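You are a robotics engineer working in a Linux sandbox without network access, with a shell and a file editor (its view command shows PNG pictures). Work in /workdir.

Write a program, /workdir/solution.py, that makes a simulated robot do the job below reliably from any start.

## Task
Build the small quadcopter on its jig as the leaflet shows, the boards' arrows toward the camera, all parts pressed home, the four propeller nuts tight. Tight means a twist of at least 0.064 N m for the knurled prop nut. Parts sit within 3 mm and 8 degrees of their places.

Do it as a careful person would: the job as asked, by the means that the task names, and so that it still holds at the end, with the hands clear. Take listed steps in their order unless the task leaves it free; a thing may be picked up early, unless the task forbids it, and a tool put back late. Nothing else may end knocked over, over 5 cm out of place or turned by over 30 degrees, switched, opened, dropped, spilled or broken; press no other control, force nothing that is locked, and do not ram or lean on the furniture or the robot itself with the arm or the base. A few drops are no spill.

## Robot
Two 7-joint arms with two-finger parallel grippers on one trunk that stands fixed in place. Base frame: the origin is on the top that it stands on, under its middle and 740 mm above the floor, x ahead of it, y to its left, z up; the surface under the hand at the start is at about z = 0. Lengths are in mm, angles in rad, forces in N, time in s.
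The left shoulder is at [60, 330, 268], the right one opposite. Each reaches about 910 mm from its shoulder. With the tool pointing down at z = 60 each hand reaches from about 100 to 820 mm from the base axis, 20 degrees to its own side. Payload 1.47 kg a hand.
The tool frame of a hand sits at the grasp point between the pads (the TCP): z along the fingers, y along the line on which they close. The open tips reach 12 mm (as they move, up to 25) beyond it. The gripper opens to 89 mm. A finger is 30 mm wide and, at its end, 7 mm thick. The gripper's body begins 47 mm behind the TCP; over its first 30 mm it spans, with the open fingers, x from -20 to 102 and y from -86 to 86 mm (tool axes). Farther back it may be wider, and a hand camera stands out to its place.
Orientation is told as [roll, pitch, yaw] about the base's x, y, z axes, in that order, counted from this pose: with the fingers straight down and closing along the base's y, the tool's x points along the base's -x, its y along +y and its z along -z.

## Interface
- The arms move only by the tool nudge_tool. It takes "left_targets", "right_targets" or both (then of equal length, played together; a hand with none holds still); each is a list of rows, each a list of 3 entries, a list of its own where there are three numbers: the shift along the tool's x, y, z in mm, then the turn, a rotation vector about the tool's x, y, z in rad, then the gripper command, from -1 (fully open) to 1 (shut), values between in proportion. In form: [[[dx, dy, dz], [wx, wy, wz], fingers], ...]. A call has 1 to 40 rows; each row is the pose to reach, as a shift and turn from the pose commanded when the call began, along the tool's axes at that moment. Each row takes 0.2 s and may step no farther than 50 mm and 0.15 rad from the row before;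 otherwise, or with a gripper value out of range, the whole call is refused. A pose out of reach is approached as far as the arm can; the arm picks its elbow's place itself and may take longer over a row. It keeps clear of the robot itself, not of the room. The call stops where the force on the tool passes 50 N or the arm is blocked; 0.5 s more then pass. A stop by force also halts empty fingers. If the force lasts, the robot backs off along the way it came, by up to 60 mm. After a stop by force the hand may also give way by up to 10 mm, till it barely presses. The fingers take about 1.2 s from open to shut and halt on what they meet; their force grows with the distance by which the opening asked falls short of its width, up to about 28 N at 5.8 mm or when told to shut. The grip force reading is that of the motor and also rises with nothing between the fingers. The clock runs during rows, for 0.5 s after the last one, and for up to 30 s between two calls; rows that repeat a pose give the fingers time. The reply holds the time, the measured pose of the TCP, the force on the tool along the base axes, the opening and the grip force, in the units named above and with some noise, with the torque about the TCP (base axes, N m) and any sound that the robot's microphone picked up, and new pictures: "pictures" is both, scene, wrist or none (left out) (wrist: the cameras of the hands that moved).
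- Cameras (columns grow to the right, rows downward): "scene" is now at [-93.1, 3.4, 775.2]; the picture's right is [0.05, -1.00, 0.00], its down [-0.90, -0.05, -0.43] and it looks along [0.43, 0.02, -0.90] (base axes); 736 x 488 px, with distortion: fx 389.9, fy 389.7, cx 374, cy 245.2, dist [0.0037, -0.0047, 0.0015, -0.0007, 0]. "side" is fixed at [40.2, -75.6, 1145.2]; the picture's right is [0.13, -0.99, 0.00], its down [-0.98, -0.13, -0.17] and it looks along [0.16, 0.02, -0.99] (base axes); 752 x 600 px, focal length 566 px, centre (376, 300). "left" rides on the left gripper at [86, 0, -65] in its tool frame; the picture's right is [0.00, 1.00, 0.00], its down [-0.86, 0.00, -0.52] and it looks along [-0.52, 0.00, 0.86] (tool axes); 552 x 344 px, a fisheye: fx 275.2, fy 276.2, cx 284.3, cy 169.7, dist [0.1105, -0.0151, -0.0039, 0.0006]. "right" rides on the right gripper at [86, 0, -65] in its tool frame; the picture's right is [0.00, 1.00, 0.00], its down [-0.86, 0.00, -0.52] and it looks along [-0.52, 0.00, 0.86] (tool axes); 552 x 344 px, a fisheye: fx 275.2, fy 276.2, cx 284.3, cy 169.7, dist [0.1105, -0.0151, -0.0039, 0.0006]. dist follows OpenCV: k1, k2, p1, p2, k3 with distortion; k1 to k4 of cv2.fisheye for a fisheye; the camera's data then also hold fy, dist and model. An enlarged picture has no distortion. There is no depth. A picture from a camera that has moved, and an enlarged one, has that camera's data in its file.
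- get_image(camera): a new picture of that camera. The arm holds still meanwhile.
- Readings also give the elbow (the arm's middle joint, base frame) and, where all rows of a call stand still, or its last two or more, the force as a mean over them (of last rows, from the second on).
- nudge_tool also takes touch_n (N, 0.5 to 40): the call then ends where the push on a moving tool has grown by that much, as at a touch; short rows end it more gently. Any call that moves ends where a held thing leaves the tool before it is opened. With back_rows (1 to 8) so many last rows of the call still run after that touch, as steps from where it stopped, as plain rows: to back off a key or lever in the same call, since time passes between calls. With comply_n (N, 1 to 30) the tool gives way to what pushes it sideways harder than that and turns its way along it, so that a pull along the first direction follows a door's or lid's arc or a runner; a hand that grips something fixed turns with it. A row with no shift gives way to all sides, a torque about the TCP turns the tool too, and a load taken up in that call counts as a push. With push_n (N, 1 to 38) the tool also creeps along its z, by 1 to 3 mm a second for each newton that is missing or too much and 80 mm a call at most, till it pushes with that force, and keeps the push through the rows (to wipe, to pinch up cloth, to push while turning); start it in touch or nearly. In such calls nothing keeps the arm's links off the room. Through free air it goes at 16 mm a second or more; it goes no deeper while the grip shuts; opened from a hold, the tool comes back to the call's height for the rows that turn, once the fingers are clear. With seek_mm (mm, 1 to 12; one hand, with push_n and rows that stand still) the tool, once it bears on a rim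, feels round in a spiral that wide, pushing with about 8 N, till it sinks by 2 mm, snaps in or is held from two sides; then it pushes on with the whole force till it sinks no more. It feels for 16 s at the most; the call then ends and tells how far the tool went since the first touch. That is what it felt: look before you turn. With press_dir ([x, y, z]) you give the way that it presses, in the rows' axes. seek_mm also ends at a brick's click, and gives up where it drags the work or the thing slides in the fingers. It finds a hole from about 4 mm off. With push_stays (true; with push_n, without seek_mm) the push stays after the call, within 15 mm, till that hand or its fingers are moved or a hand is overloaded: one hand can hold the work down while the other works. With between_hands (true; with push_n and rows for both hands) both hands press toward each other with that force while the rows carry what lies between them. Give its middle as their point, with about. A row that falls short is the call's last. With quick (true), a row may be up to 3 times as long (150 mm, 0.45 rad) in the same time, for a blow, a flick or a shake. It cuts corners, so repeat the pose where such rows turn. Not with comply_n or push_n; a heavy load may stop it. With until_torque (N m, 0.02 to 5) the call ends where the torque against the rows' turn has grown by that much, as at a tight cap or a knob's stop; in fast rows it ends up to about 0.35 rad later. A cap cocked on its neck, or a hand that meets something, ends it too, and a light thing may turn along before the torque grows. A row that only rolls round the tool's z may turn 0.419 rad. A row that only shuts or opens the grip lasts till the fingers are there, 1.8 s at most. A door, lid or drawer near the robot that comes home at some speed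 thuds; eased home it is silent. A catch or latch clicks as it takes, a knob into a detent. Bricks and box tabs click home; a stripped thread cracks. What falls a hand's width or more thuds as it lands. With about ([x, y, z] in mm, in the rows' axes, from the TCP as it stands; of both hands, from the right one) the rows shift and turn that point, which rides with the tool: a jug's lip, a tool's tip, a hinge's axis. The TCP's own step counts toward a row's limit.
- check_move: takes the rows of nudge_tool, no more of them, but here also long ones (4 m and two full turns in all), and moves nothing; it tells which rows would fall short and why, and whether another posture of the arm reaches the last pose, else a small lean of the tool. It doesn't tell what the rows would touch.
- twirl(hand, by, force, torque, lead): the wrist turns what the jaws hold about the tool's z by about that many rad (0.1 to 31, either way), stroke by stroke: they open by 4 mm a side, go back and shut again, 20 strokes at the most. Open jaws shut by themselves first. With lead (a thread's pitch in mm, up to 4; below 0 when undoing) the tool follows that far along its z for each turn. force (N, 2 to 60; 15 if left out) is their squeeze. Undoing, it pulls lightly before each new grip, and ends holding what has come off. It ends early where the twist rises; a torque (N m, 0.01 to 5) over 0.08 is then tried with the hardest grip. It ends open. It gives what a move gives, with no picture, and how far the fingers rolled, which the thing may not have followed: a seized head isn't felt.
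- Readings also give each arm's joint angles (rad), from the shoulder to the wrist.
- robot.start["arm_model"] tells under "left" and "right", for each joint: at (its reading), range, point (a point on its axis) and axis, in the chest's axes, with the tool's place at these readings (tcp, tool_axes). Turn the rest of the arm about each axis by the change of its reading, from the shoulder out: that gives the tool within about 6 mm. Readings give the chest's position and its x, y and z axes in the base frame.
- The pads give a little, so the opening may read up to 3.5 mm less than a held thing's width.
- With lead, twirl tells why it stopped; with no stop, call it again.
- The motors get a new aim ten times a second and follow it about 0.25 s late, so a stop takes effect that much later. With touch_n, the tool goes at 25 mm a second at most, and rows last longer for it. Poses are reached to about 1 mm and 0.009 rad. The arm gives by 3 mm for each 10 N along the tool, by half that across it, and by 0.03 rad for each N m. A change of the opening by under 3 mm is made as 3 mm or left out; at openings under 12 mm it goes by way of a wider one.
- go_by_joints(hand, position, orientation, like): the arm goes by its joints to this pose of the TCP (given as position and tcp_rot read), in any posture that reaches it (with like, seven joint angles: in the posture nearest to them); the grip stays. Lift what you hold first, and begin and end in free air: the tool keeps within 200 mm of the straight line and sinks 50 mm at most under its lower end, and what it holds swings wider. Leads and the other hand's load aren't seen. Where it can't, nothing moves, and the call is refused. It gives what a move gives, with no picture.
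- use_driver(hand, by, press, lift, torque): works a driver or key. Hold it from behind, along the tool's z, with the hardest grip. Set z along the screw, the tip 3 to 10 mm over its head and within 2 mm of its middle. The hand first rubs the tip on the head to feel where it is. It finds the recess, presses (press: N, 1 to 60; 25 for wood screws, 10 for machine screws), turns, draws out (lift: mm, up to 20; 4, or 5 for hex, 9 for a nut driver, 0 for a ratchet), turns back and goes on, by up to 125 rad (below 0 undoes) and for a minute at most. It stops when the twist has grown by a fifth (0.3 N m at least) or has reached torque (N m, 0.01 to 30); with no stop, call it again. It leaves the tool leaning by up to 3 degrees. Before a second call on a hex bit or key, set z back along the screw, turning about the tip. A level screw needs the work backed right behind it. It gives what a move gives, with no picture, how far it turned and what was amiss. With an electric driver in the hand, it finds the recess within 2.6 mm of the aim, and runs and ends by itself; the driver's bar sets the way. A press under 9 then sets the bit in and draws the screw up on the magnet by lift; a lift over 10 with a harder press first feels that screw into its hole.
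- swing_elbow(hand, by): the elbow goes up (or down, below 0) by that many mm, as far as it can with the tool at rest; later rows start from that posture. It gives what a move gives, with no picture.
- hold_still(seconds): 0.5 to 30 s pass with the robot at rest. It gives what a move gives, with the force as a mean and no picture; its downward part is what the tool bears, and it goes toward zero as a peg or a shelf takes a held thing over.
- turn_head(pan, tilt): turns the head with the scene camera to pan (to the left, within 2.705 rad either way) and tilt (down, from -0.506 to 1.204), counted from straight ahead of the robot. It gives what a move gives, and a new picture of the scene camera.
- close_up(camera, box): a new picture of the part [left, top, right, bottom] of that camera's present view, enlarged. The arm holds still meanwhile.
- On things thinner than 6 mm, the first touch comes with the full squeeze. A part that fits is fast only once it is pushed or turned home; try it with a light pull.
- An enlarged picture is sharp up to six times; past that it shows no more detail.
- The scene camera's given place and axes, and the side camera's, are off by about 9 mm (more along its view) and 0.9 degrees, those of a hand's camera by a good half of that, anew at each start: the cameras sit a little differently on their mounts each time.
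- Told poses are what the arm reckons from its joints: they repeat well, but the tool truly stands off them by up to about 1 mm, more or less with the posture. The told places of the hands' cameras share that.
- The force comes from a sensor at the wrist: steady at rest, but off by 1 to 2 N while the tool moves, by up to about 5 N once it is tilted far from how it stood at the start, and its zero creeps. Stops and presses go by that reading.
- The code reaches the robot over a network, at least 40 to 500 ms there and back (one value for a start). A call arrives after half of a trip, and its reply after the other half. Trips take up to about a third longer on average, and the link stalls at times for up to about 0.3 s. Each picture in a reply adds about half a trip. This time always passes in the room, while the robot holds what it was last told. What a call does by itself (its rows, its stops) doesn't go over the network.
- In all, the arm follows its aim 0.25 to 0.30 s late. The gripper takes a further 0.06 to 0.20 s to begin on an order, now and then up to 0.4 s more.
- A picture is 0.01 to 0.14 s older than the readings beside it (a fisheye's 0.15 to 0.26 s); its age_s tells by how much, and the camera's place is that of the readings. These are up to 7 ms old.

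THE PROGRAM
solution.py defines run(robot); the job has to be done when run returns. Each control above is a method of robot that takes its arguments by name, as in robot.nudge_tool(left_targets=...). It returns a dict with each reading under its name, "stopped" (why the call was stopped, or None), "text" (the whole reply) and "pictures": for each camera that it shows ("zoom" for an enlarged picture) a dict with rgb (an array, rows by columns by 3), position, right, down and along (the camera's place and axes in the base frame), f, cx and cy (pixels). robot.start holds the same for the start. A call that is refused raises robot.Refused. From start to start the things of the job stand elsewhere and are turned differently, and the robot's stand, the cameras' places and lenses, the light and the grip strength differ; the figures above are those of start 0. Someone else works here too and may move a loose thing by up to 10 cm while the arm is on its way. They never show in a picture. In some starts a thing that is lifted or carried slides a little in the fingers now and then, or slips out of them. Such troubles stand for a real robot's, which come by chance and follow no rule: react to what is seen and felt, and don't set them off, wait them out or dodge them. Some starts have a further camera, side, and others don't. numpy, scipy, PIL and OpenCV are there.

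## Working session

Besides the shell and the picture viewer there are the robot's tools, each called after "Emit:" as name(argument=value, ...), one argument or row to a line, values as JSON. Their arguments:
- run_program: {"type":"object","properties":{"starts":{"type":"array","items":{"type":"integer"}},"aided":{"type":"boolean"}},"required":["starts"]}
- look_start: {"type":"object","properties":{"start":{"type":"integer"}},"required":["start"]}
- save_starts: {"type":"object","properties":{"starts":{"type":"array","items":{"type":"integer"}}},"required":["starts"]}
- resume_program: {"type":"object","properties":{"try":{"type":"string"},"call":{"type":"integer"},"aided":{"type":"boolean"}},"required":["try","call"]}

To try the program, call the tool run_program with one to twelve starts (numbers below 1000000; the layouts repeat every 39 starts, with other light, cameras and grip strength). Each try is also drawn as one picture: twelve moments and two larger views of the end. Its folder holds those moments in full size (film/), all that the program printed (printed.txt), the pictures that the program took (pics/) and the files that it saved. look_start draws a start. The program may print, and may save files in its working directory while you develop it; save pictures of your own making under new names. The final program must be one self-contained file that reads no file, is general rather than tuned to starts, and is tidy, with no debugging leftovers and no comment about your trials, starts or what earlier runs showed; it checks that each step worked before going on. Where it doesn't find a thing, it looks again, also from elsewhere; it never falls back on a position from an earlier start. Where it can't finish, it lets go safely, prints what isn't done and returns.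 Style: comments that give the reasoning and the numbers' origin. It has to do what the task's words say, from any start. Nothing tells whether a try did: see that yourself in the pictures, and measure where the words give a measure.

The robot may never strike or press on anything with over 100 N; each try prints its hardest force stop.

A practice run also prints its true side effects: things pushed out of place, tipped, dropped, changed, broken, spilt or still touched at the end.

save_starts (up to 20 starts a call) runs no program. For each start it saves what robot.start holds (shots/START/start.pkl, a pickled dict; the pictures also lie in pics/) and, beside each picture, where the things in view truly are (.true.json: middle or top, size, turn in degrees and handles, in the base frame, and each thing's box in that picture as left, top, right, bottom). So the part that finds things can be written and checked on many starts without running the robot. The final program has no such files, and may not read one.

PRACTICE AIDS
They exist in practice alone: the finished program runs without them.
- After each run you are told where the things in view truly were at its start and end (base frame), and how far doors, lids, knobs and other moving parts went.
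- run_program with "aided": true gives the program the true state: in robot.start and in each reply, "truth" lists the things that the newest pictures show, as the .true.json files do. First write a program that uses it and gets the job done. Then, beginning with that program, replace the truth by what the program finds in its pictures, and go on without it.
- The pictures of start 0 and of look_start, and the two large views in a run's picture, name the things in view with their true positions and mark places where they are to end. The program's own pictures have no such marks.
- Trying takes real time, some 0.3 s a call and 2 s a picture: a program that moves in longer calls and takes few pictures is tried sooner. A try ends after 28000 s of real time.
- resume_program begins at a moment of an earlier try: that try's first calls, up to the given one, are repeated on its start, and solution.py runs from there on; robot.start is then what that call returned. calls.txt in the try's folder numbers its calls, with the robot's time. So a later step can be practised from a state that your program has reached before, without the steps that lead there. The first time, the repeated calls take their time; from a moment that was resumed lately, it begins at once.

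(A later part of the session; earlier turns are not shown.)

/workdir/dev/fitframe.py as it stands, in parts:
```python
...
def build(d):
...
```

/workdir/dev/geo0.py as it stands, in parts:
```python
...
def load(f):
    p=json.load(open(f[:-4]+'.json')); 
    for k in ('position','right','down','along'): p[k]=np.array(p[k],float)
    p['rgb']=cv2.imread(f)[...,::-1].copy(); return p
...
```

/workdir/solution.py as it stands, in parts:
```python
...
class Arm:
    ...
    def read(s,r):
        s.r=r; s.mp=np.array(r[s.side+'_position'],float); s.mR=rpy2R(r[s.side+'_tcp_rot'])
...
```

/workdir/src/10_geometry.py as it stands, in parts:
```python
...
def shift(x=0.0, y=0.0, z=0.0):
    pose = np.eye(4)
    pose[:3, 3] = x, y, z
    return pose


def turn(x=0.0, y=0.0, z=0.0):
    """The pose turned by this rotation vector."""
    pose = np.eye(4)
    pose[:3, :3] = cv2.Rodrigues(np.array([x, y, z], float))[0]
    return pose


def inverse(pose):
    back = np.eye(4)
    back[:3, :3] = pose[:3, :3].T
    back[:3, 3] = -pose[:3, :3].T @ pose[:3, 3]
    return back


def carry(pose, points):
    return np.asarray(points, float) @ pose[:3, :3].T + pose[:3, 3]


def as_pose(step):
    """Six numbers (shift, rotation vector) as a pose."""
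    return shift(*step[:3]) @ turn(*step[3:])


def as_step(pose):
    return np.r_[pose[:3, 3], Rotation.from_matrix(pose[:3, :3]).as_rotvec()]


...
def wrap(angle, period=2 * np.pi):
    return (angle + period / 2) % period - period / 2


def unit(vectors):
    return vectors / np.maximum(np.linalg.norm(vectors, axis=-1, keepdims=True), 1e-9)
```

View /workdir/v/a.png

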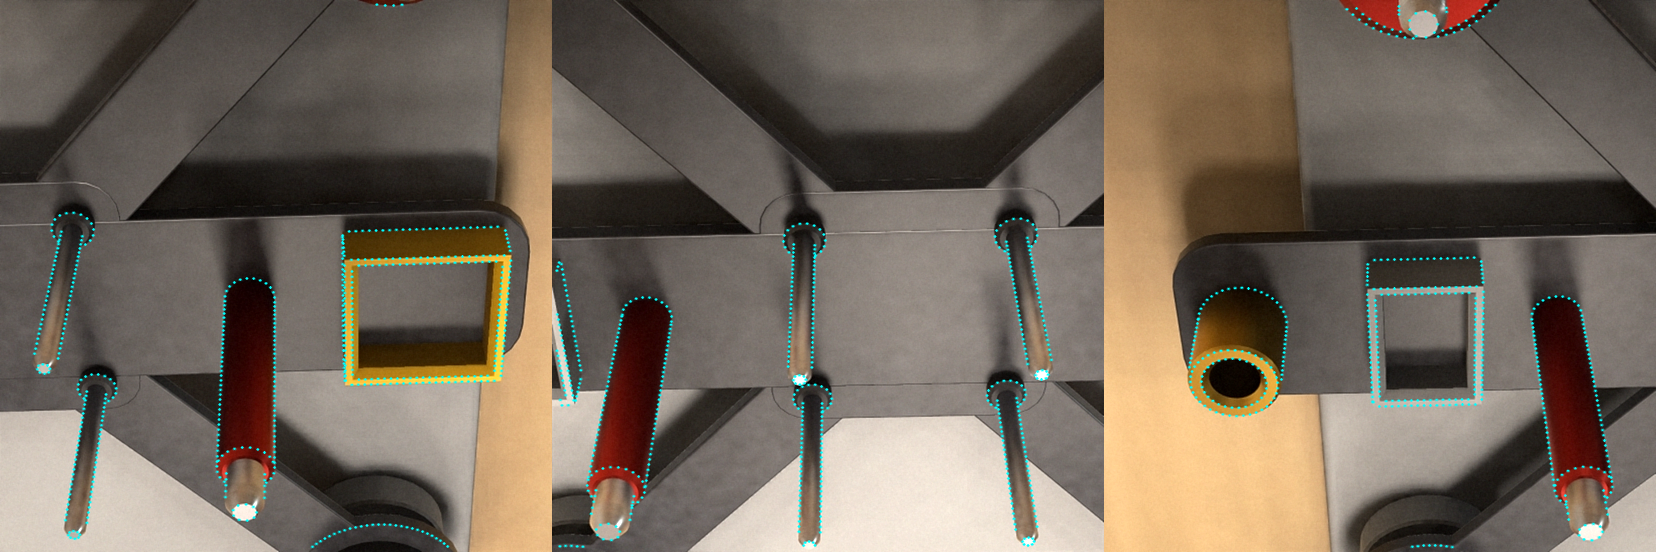

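```bash
cd /workdir
cat > src/50_arm.py <<'E'
# ---------------------------------------------------------------------------------------------
# The arms.
# ---------------------------------------------------------------------------------------------

FULL_OPENING = 89.0
HAND_CAMERA = shift(86, 0, -65)                                # its place in the tool frame
HAND_CAMERA_AXIS = np.array([-0.517, 0.0, 0.856])


class Kinematics:
    """The arm model that the robot tells, used to choose postures."""

    def __init__(self, model, chest):
        self.at, self.limits = np.array(model["at"]), np.array(model["range"])
        self.points = np.array(model["point"]) + chest
        self.axes = unit(np.array(model["axis"]))
        self.tool = shift(*(np.array(model["tcp"]) + chest))
        self.tool[:3, :3] = Rotation.from_matrix(np.array(model["tool_axes"]).T).as_matrix()
        self.base = self.points[0] * [1, 1, 0]

    def forward(self, q):
        """The tool's pose, and a point on each joint's axis with that axis."""
        chain, points, axes = np.eye(4), [], []
        for point, axis, angle in zip(self.points, self.axes, q - self.at):
            points.append(chain[:3, :3] @ point + chain[:3, 3])
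            axes.append(chain[:3, :3] @ axis)
            joint = turn(*(axis * angle))
            joint[:3, 3] = point - joint[:3, :3] @ point
            chain = chain @ joint
        return chain @ self.tool, np.array(points), np.array(axes)

    def posture(self, pose, swivel=0.0, near=None):
        """Joint angles for a pose, elbow up (joint 3 = swivel), or None."""
        if near is None:
            x, y, _ = pose[:3, 3] - 200 * pose[:3, 2] - self.base
            q = np.array([np.arctan2(y, x) * self.axes[0, 2] - swivel, 0.2, swivel, 2.1, 0, 1.0, 0])
            q[6] = as_step(inverse(self.forward(q)[0]) @ pose)[5] * np.sign(
                -self.axes[6] @ self.tool[:3, 2]) * -1
        else:
            q = np.array(near, float)
        free = [0, 1, 3, 4, 5, 6]
        for _ in range(40):
            now, points, axes = self.forward(q)
            error = np.r_[(pose - now)[:3, 3] / 300,
                          cv2.Rodrigues(pose[:3, :3] @ now[:3, :3].T)[0].ravel()]
            if np.abs(error).max() < 2e-3:
                if near is None:
                    q[[0, 4, 6]] = wrap(q[[0, 4, 6]])
                return q
            slopes = np.vstack([np.cross(axes, now[:3, 3] - points).T / 300, axes.T])[:, free]
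            step = slopes.T @ np.linalg.solve(slopes @ slopes.T + 1e-4 * np.eye(6), error)
            q[free] += step / max(1.0, np.abs(step).max() / 0.4)
        return None

    def room(self, q):
        """How far the tightest joint is from its end."""
        return min((q - self.limits[:, 0]).min(), (self.limits[:, 1] - q).min())


class Arm:
    """One arm with its gripper and hand camera."""

    def __init__(self, robot, side):
        self.robot, self.side = robot, side
        self.sign = 1 if side == "left" else -1
        self.kin = Kinematics(robot.start["arm_model"][side], np.array(robot.start["chest position"]))
        self.mount = np.eye(4)              # error of the told camera, in the tool frame
        self.note(robot.start)
        self.aim = self.pose                # the commanded pose, which rows count from
        self.opening = self.width           # the commanded opening

    def note(self, reply):
        self.reply = reply
        self.pose = shift(*reply[self.side + "_position"])
        self.pose[:3, :3] = Rotation.from_euler("xyz", reply[self.side + "_tcp_rot"]).as_matrix()
        self.pose = self.pose @ FINGERS_DOWN
        self.q = np.array(reply[self.side + "_joint angles"])
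        self.width = reply[self.side + "_grip_width"]
        self.force = np.array(reply[self.side + "_ft_force"])
        return reply

    def _rows(self, poses, pace, start=None):
        """Rows along straight lines through the poses, at most pace mm and 0.14 rad apart."""
        rows, last, back = [], self.aim, inverse(self.aim)
        grip = float(np.clip(1 - 2 * self.opening / FULL_OPENING, -1, 1))
        for pose in poses:
            step = as_step(inverse(last) @ pose)
            count = int(max(1, np.ceil(np.linalg.norm(step[:3]) / pace),
                            np.ceil(np.linalg.norm(step[3:]) / 0.14)))
            for i in range(1, count + 1):
                row = as_step(back @ last @ as_pose(step * i / count))
                rows.append([row[:3].tolist(), row[3:].tolist(), grip])
            last = pose
        return rows

    def glide(self, *poses, opening=None, pace=45.0, **options):
        """Moves in straight lines. Tells whether the last pose was reached."""
        if opening is not None:
            self.opening = opening
        rows = self._rows(poses, pace)
        self.note(self.robot.nudge_tool(**{self.side + "_targets": rows}, **options))
        reached = (not self.reply["stopped"]
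                   and np.linalg.norm((self.pose - poses[-1])[:3, 3]) < 4.0)
        self.aim = poses[-1] if reached else self.pose
        return reached

    def set_opening(self, opening):
        self.glide(self.aim, opening=opening)
        return self.width

    def swing(self, pose, q):
        """Goes by the joints into posture q. Tells whether it got there."""
        angles = Rotation.from_matrix((pose @ FINGERS_DOWN)[:3, :3]).as_euler("xyz")
        try:
            self.note(self.robot.go_by_joints(hand=self.side, position=pose[:3, 3].tolist(),
                                              orientation=angles.tolist(), like=q.tolist()))
        except self.robot.Refused as refusal:
            print("refused", refusal)
            return False
        reached = not self.reply["stopped"] and np.linalg.norm((self.pose - pose)[:3, 3]) < 4.0
        self.aim = pose if reached else self.pose
        return reached

    def correction(self):
        return self.pose @ self.mount @ inverse(self.pose)

    def photo(self, point, radius):
        """An enlarged picture from the hand camera of what lies within radius of a point."""
        lens = self.robot.start["pictures"][self.side]
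        ray = carry(inverse(self.pose @ self.mount @ HAND_CAMERA), point)
        down = np.cross(HAND_CAMERA_AXIS, [0, 1, 0])
        ray = np.array([ray[1], ray @ down, ray @ HAND_CAMERA_AXIS])
        angle = np.arctan2(np.hypot(*ray[:2]), ray[2])
        bent = angle * (1 + sum(k * angle ** (2 * i + 2) for i, k in enumerate(lens["dist"])))
        middle = np.array([lens["cx"], lens["cy"]]) + lens["f"] * bent * unit(ray[:2])
        size = np.array(lens["rgb"].shape[1::-1])
        half = np.clip(lens["f"] * np.arctan(radius / np.linalg.norm(ray)), 26, size[1] / 2 - 1)
        middle = np.clip(middle, half, size - half)
        reply = self.robot.close_up(camera=self.side, box=np.r_[middle - half, middle + half].tolist())
        return reply["pictures"]["zoom"]


E
cat > build.sh <<'E'
#!/bin/bash
# build.sh [extra dev file]  -> solution.py
cd /workdir; cat src/*.py $@ > solution.py; python3 -m py_compile solution.py
E
chmod +x build.sh
cat > dev/exp1.py <<'E'
import pickle,time
LOG=[]
def viewpose(P,yaw,tilt,dist):
    T=turn(z=yaw)@turn(y=tilt)@FINGERS_DOWN
    T[:3,3]=np.array(P)-T[:3,:3]@(HAND_CAMERA[:3,3]+HAND_CAMERA_AXIS*dist); return T
def look(A,tag,P,yaw,tilt,dist,half):
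    T=viewpose(P,yaw,tilt,dist); H=T.copy(); H[2,3]=max(H[2,3],130)
    q=A.kin.posture(H)
    if q is None or A.kin.room(q)<.05: print('skip',tag,yaw,tilt,q); return
    if A.pose[2,3]<125:
        U=A.aim.copy(); U[2,3]=130; A.glide(U)
    t=time.time(); s=A.reply['time_s']
    if not A.swing(H,q): return
    t1=time.time()
    if T[2,3]<H[2,3]: A.glide(T)
    t2=time.time()
    p=A.photo(np.array(P,float),half); LOG.append((tag,A.side,A.pose,p))
    print(tag,np.round(q-A.q,2),round(A.reply['time_s']-s,1),np.round([t1-t,t2-t1,time.time()-t2],1))
def park(A):
    az=A.sign*1.65; T=shift(*(A.kin.base+[430*np.cos(az),430*np.sin(az),400]))@turn(z=az-A.sign*1.6)@FINGERS_DOWN
    if A.pose[2,3]<125:
        U=A.aim.copy(); U[2,3]=130; A.glide(U)
    A.swing(T,A.kin.posture(T))
def run(robot):
    L,R=Arm(robot,'left'),Arm(robot,'right')
    F=[345,14,30]
    park(L)
    for yaw,tilt in [(0,0),(1.6,0),(-1.6,0),(3.1,0),(0,.5),(2.4,-.3)]: look(R,'frame',F,yaw,tilt,230,100)
    for yaw,tilt in [(0,-.35),(2,-.35),(-1,.5)]:
        look(R,'video',[180,-185,5],yaw+1.3,tilt,170,32)
    for yaw,tilt in [(-1.2,0),(3.1,0)]:
        look(R,'speed',[58,-86,5],yaw+(.0 if yaw>0 else -1),tilt,170,32)
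    for yaw,tilt in [(0,-.35),(-1.6,-.35),(3,-.35)]: look(R,'receiver',[205,-15,5],yaw,tilt,170,20)
    for yaw,tilt in [(0,-.4),(1.5,.5)]: look(R,'nut',[273,-215,7],yaw,tilt,180,20)
    for yaw,tilt in [(-.4,.5),(.6,-.2)]: look(R,'antenna',[417,-432,12],yaw,tilt,180,42)
    for yaw,tilt in [(-.4,.54),(1.7,-.4),(.2,-.4)]: look(R,'prop',[381,-303,20],yaw,tilt,190,42)
    for yaw,tilt in [(0,-.2),(1.3,.3)]: look(R,'battery',[391,-121,12],yaw,tilt,200,42)
    # tip reach
    R.glide(shift(z=100)@R.aim); T=shift(250,-310,130)@turn(z=1.5)@FINGERS_DOWN; R.swing(T,R.kin.posture(T))
    for w in (89,70,55,40,28,16,0):
        R.glide(shift(250,-310,30)@turn(z=1.5)@FINGERS_DOWN,opening=w); R.set_opening(w)
        R.glide(shift(250,-310,8)@turn(z=1.5)@FINGERS_DOWN,pace=.7,touch_n=2); print(w,R.pose[:3,3],R.width,R.force,R.reply['stopped'],R.reply['time_s'])
    print(R.reply['text'])
    R.glide(shift(z=100)@R.aim,opening=89)
    park(R)
    for yaw,tilt in [(0,0),(1.6,0),(-1.6,0),(3.1,0),(0,.5),(-2.4,-.3)]: look(L,'frame',F,yaw,tilt,230,100)
    for yaw,tilt in [(0,-.35),(-2,-.35),(2.6,0)]: look(L,'camera',[274,144,10],yaw,tilt,190,24)
    for yaw,tilt in [(-.5,-.3),(1,.2),(-2,.5)]: look(L,'guard',[288,374,12],yaw,tilt,200,55)
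    for yaw,tilt in [(0.2,-.3),(.7,.3)]: look(L,'deck',[573,241,7],yaw,tilt,200,55)
    # the right hand's fingers, seen from the left hand
    L.glide(shift(z=100)@L.aim)
    T=shift(330,-100,230)@turn(z=0)@FINGERS_DOWN; R.swing(T,R.kin.posture(T))
    for yaw,w,half in ((0,20,60),(0,20,130),(-np.pi/2,20,60),(-np.pi/2,20,130),(-np.pi/2,45,130),(-np.pi/2,89,130)):
        T=shift(330,-100,230)@turn(z=yaw)@FINGERS_DOWN; R.glide(T,opening=w); R.set_opening(w)
        H=viewpose([330,-100,250],-np.pi/2,-.9,300); L.swing(H,L.kin.posture(H))
        LOG.append(('fingers','left',L.pose,L.photo(np.array([330,-100,230+half/3]),half),R.pose,R.width))
        if half>100: LOG.append(('own','right',R.pose,R.photo(R.pose[:3,3],60),R.width))
    pickle.dump(LOG,open('log.pkl','wb'))
E
./build.sh dev/exp1.py; python3 - <<'E'
exec(open('/workdir/dev/dv.py').read())
import time
d=pickle.load(open('shots/0/start.pkl','rb'))
for side in ('left','right'):
    K=Kinematics(d['arm_model'][side],np.array(d['chest position'])); t=time.time()
    for yaw in (0,1.5,3,-1.5):
        for tilt in (0,.5,-1):
            print(side,yaw,tilt,K.posture(shift(340,0,100)@turn(z=yaw)@turn(y=tilt)@FINGERS_DOWN))
    print((time.time()-t)/12)
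E
```

```text
left 0 0 [ 0.87  0.08  0.    2.36  0.    0.71 -2.27]
left 0 0.5 [ 0.71  0.34  0.    1.99  0.34  1.23 -2.62]
left 0 -1 [ 1.22  0.1   0.    2.57 -1.58  0.91 -0.58]
left 1.5 0 [ 0.87  0.08  0.    2.35  0.    0.71 -0.77]
left 1.5 0.5 [ 0.8  -0.02  0.    2.56  1.    0.44 -1.73]
left 1.5 -1 [ 1.12  0.74  0.    1.51 -0.44  1.8  -0.4 ]
left 3 0 [0.87 0.08 0.   2.35 0.   0.71 0.73]
left 3 0.5 [ 0.92 -0.02  0.    2.57 -1.02  0.41  1.7 ]
left 3 -1 [0.62 0.76 0.   1.48 0.41 1.82 0.39]
left -1.5 0 [0.87 0.08 0.   2.36 0.   0.71 2.51]
left -1.5 0.5 [ 0.99  0.38  0.    1.92 -0.25  1.29  2.75]
left -1.5 -1 [0.61 0.02 0.   2.66 1.91 0.77 0.53]
0.002681175867716471
right 0 0 [ 0.87  0.08  0.    2.36 -0.    0.71 -2.27]
right 0 0.5 [ 0.71  0.34  0.    1.99  0.34  1.23 -2.62]
right 0 -1 [ 1.22  0.1   0.    2.57 -1.58  0.91 -0.58]
right 1.5 0 [ 0.87  0.08  0.    2.36 -0.    0.71  2.51]
right 1.5 0.5 [ 0.99  0.38  0.    1.92 -0.25  1.29  2.75]
right 1.5 -1 [0.61 0.02 0.   2.66 1.91 0.77 0.53]
right 3 0 [ 0.87  0.08  0.    2.36 -0.    0.71  1.01]
right 3 0.5 [ 1.    0.02  0.    2.49 -0.89  0.6   1.89]
right 3 -1 [0.55 0.65 0.   1.68 0.57 1.67 0.48]
right -1.5 0 [ 0.87  0.08  0.    2.36 -0.    0.71 -0.77]
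right -1.5 0.5 [ 0.8  -0.02  0.    2.56  1.    0.44 -1.73]
right -1.5 -1 [ 1.12  0.74  0.    1.51 -0.44  1.8  -0.4 ]
0.002622107664744059
```

Emit:
run_program(
  starts=[0],
)

```text
start 0: the program ran to its end; ended at 258 s after 155 calls; force stops 0; side effects: none; picture: runs/008_start0/film.png
truly, at the start (base frame, mm): speed control board middle [58.0, -86.0, 5.0], turned -132.0 degrees; flight control board middle [64.0, -219.0, 5.0], turned 56.0 degrees; video board middle [180.0, -185.0, 5.0], turned 27.0 degrees; orange propeller middle [368.0, -204.0, 20.0], turned 7.0 degrees; teal propeller middle [381.0, -303.0, 20.0], turned 7.0 degrees; orange propeller middle [387.0, -353.0, 20.0], turned 7.0 degrees; teal propeller middle [374.0, -254.0, 20.0], turned 7.0 degrees; camera middle [274.0, 144.0, 11.0], turned 113.0 degrees; receiver middle [205.0, -15.0, 6.0], turned -14.0 degrees; battery deck middle [573.0, 241.0, 7.0], turned 2.0 degrees; small battery middle [391.0, -121.0, 12.0], turned 172.0 degrees; antenna middle [417.0, -432.0, 12.0], turned -65.0 degrees; propeller guard middle [174.0, 170.0, 15.0], turned -81.0 degrees; knurled prop nut middle [197.0, 43.0, 7.0], turned -115.0 degrees; propeller guard middle [288.0, 374.0, 15.0], turned 131.0 degrees; knurled prop nut middle [273.0, -215.0, 7.0], turned -170.0 degrees
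truly, at the end (base frame, mm): speed control board middle [58.0, -86.0, 5.0], turned -132.0 degrees; flight control board middle [64.0, -219.0, 5.0], turned 56.0 degrees; video board middle [180.0, -185.0, 5.0], turned 27.0 degrees; orange propeller middle [368.0, -204.0, 20.0], turned 7.0 degrees; teal propeller middle [381.0, -303.0, 20.0], turned 7.0 degrees; orange propeller middle [387.0, -353.0, 20.0], turned 7.0 degrees; teal propeller middle [374.0, -254.0, 20.0], turned 7.0 degrees; camera middle [274.0, 144.0, 11.0], turned 113.0 degrees; receiver middle [205.0, -15.0, 6.0], turned -14.0 degrees; battery deck middle [573.0, 241.0, 7.0], turned 2.0 degrees; small battery middle [391.0, -121.0, 12.0], turned 172.0 degrees; antenna middle [417.0, -432.0, 12.0], turned -65.0 degrees; propeller guard middle [174.0, 170.0, 15.0], turned -81.0 degrees; knurled prop nut middle [197.0, 43.0, 7.0], turned -115.0 degrees; propeller guard middle [288.0, 374.0, 15.0], turned 131.0 degrees; knurled prop nut middle [273.0, -215.0, 7.0], turned -170.0 degrees
 commanded pose now lies on the row's line, as far along as the tool got 147.3
16 [ 249.7 -310.2   25.2] 16.1 [0.7 0.1 0.3] stopped in row 9 (right hand): the force on the tool changed by as much as was asked; the commanded pose now lies on the row's line, as far along as the tool got 152.3
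0 [ 250.3 -309.7   24.3] 0.0 [0.7 0.2 1.1] stopped in row 11 (right hand): the force on the tool changed by as much as was asked; the commanded pose now lies on the row's line, as far along as the tool got 157.7
time_s: 157.7
left_position: [26.0, 759.1, 399.8]
left_tcp_rot: [0.0, -0.002, 0.051]
left_ft_force: [0.2, -0.3, 0.0]
left_wrist_torque: [0.04, 0.02, 0.0]
left_grip_width: 88.9
left_gripper_force: 0.0
left_joint angles: [-1.607, -0.134, -0.038, 1.695, -0.003, 1.583, 1.546]
left_elbow: [57.1, 342.9, 565.1]
right_position: [250.3, -309.7, 24.3]
right_tcp_rot: [0.0, 0.002, 1.499]
right_ft_force: [0.7, 0.2, 1.1]
right_wrist_torque: [0.03, 0.07, 0.0]
right_grip_width: 0.0
right_gripper_force: 22.4
right_joint angles: [0.787, -0.784, -1.148, 3.136, -1.147, 0.787, 2.424]
right_elbow: [-41.0, -500.1, 491.1]
right joints allow a turn about the tool's z of: [0.349, -5.585]
chest position: [0.0, -0.0, 268.0]
chest axes: [[1.0, 0.0, 0.0], [0.0, 1.0, 0.0], [0.0, 0.0, 1.0]]
head pan, tilt: [0.052, 1.122]
stopped in row 11 (right hand): the force on the tool changed by as much as was asked; the commanded pose now lies on the row's line, as far along as the tool got
frame [ 0.03  0.   -0.03 -0.   -0.    0.    0.  ] 164.5 [3.5 0.  1.9]
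frame [ 0.09 -0.   -0.09  0.    0.   -0.    0.  ] 3.1 [1.7 0.  1.5]
frame [ 0.06  0.   -0.05  0.   -0.01  0.    0.01] 4.6 [2.5 0.  1.4]
frame [ 0.04 -0.   -0.04  0.    0.   -0.01 -0.  ] 3.0 [1.7 0.  2. ]
frame [ 0.08 -0.   -0.09 -0.    0.02  0.01 -0.02] 5.0 [2.9 0.  1.5]
frame [-0.06  0.01  0.06 -0.01 -0.01  0.    0.  ] 5.4 [3.6 0.  2.3]
camera [ 0.05 -0.13 -0.02 -0.04  0.07  0.16 -0.07] 5.5 [3.7 0.8 1.6]
camera [ 0.01 -0.1  -0.03 -0.03 -0.07  0.12  0.08] 5.3 [5.1 1.9 1.8]
camera [ 0.02 -0.06 -0.02 -0.03 -0.01  0.09  0.01] 3.0 [2.4 1.2 1.8]
skip guard -0.5 -0.3 [-0.63303197 -1.27423362  0.          3.19598267  0.30377799  1.10840839
  1.88669078]
guard [-0.04 -0.03  0.04 -0.02  0.02  0.04 -0.02] 4.9 [4.7 1.4 2.6]
skip guard -2 0.5 [ 0.42787959 -0.9833321   0.          3.11625662 -0.57350274  1.08341286
  1.86299411]
deck [ 0.05 -0.06 -0.04 -0.02  0.06  0.08 -0.05] 2.6 [1.8 1.3 1.9]
deck [ 0.04 -0.02 -0.05 -0.02  0.02  0.04 -0.01] 2.8 [2.7 1.2 1.9]
```

```bash
cd /workdir; cat $(ls -d runs/* | tail -1)/printed.txt | cut -c1-200 | head -60
```

```text
frame [ 0.01 -0.   -0.01  0.    0.   -0.01 -0.01] 7.2 [2.5 0.  1.9]
frame [ 0.17  0.   -0.17 -0.   -0.02  0.    0.02] 6.4 [4.6 0.  2.1]
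frame [ 0.05 -0.   -0.05  0.01  0.   -0.    0.  ] 4.6 [3.4 0.  1.9]
frame [-0.03 -0.    0.03  0.   -0.01 -0.    0.  ] 2.9 [2.  0.  2.2]
frame [ 0.04 -0.   -0.05  0.    0.02  0.   -0.02] 5.1 [3.7 0.  2.1]
frame [-0.1  -0.    0.1  -0.   -0.01 -0.    0.01] 5.4 [3.6 0.  2.4]
skip video 1.3 -0.35 [ 0.35152213 -2.10071281  0.          3.35502012  0.28385747  1.67320468
  2.25280965]
video [ 0.   -0.14 -0.01 -0.07 -0.03  0.21  0.04] 3.2 [1.5 0.9 1.7]
video [-0.05 -0.14  0.04 -0.06 -0.01  0.2   0.02] 5.9 [4.1 1.9 1.8]
speed [ 0.04 -0.15 -0.05 -0.07 -0.04  0.2   0.03] 5.8 [3.8 1.4 1.9]
speed [ 0.06 -0.14 -0.07 -0.07 -0.06  0.21  0.04] 3.2 [1.6 1.1 2.6]
receiver [ 0.06 -0.16 -0.03 -0.03  0.12  0.17 -0.13] 5.4 [3.3 2.  1.6]
receiver [ 0.05 -0.09 -0.05 -0.04  0.02  0.14 -0.02] 3.4 [2.1 0.9 2.6]
receiver [-0.07 -0.11  0.05 -0.04 -0.04  0.15  0.06] 3.3 [1.6 0.8 1.5]
skip nut 0 -0.4 [ 0.9043346  -1.48469839  0.          3.28814712 -0.3491784   1.10759922
 -2.11644197]
nut [ 0.02 -0.1  -0.01 -0.04  0.03  0.14 -0.04] 4.0 [2.9 0.6 1.3]
skip antenna -0.4 0.5 [-0.31304975  0.31155523  0.          1.91600756  0.04193199  1.41233497
 -3.07195949]
antenna [-0.02 -0.09  0.01 -0.03 -0.04  0.11  0.04] 3.3 [2.3 0.6 1.4]
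prop [ 0.04 -0.04 -0.04 -0.02  0.    0.05  0.  ] 7.3 [3.5 1.2 1.1]
prop [-0.05 -0.06  0.04 -0.02 -0.02  0.08  0.03] 6.1 [3.  1.2 1.2]
skip prop 0.2 -0.4 [ 0.03768085 -0.95089695  0.          3.19272009  0.12962699  0.50788398
  2.87839655]
battery [ 0.04 -0.05 -0.03 -0.02  0.01  0.07 -0.01] 5.4 [2.5 1.2 1.2]
battery [ 0.14 -0.02 -0.14 -0.01  0.02  0.03 -0.02] 7.4 [4.1 1.3 1.2]
89 [ 250.1 -310.2   12.2] 88.9 [ 0.7 -0.3  0.7] stopped in row 28 (right hand): the force on the tool changed by as much as was asked; the commanded pose now lies on the row's line, as far along as th
70 [ 250.3 -309.7   18.7] 70.0 [0.6 0.1 0.7] stopped in row 19 (right hand): the force on the tool changed by as much as was asked; the commanded pose now lies on the row's line, as far along as the t
55 [ 250.  -310.3   22.4] 54.9 [ 0.4 -0.2  1. ] stopped in row 14 (right hand): the force on the tool changed by as much as was asked; the commanded pose now lies on the row's line, as far along as th
40 [ 250.  -309.7   24.2] 39.9 [ 0.7 -0.4  0.9] stopped in row 11 (right hand): the force on the tool changed by as much as was asked; the commanded pose now lies on the row's line, as far along as th
28 [ 249.6 -309.8   25.1] 28.0 [ 0.6 -0.6  0.8] stopped in row 10 (right hand): the force on the tool changed by as much as was asked; the commanded pose now lies on the row's line, as far along as th
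16 [ 249.7 -310.2   25.2] 16.1 [0.7 0.1 0.3] stopped in row 9 (right hand): the force on the tool changed by as much as was asked; the commanded pose now lies on the row's line, as far along as the to
0 [ 250.3 -309.7   24.3] 0.0 [0.7 0.2 1.1] stopped in row 11 (right hand): the force on the tool changed by as much as was asked; the commanded pose now lies on the row's line, as far along as the too
time_s: 157.7
left_position: [26.0, 759.1, 399.8]
left_tcp_rot: [0.0, -0.002, 0.051]
left_ft_force: [0.2, -0.3, 0.0]
left_wrist_torque: [0.04, 0.02, 0.0]
left_grip_width: 88.9
left_gripper_force: 0.0
left_joint angles: [-1.607, -0.134, -0.038, 1.695, -0.003, 1.583, 1.546]
left_elbow: [57.1, 342.9, 565.1]
right_position: [250.3, -309.7, 24.3]
right_tcp_rot: [0.0, 0.002, 1.499]
right_ft_force: [0.7, 0.2, 1.1]
right_wrist_torque: [0.03, 0.07, 0.0]
right_grip_width: 0.0
right_gripper_force: 22.4
right_joint angles: [0.787, -0.784, -1.148, 3.136, -1.147, 0.787, 2.424]
right_elbow: [-41.0, -500.1, 491.1]
right joints allow a turn about the tool's z of: [0.349, -5.585]
chest position: [0.0, -0.0, 268.0]
chest axes: [[1.0, 0.0, 0.0], [0.0, 1.0, 0.0], [0.0, 0.0, 1.0]]
head pan, tilt: [0.052, 1.122]
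stopped in row 11 (right hand): the force on the tool changed by as much as was asked; the commanded pose now lies on the row's line, as far along as the tool got
frame [ 0.03  0.   -0.03 -0.   -0.    0.    0.  ] 164.5 [3.5 0.  1.9]
frame [ 0.09 -0.   -0.09  0.    0.   -0.    0.  ] 3.1 [1.7 0.  1.5]
frame [ 0.06  0.   -0.05  0.   -0.01  0.    0.01] 4.6 [2.5 0.  1.4]
frame [ 0.04 -0.   -0.04  0.    0.   -0.01 -0.  ] 3.0 [1.7 0.  2. ]
```

```bash
cd /workdir; ls; ls src dev runs; wc -l src/*.py dev/*.py
```

```text
__pycache__
build.sh
dev
mont.py
pics
runs
shots
solution.py
src
start0
tools_montage.py
truth.py
v
dev:
ba0.py
base0.py
dv.py
exp1.py
fitframe.py
fitframe2.py
frame_fit.pkl
frame_fit2.pkl
geo0.py
kin0.py
m_right0.npy
top0.py

runs:
003_start0
004_start0
005_start0
006_start0
007_start0
007_start1
007_start10
007_start11
007_start2
007_start3
007_start4
007_start5
007_start6
007_start7
007_start8
007_start9
008_start0

src:
10_geometry.py
20_shapes.py
30_vision.py
50_arm.py
   65 src/10_geometry.py
  119 src/20_shapes.py
  151 src/30_vision.py
  142 src/50_arm.py
   29 dev/ba0.py
   17 dev/base0.py
   49 dev/dv.py
   58 dev/exp1.py
   33 dev/fitframe.py
   22 dev/fitframe2.py
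    9 dev/geo0.py
   20 dev/kin0.py
   15 dev/top0.py
  729 total
```

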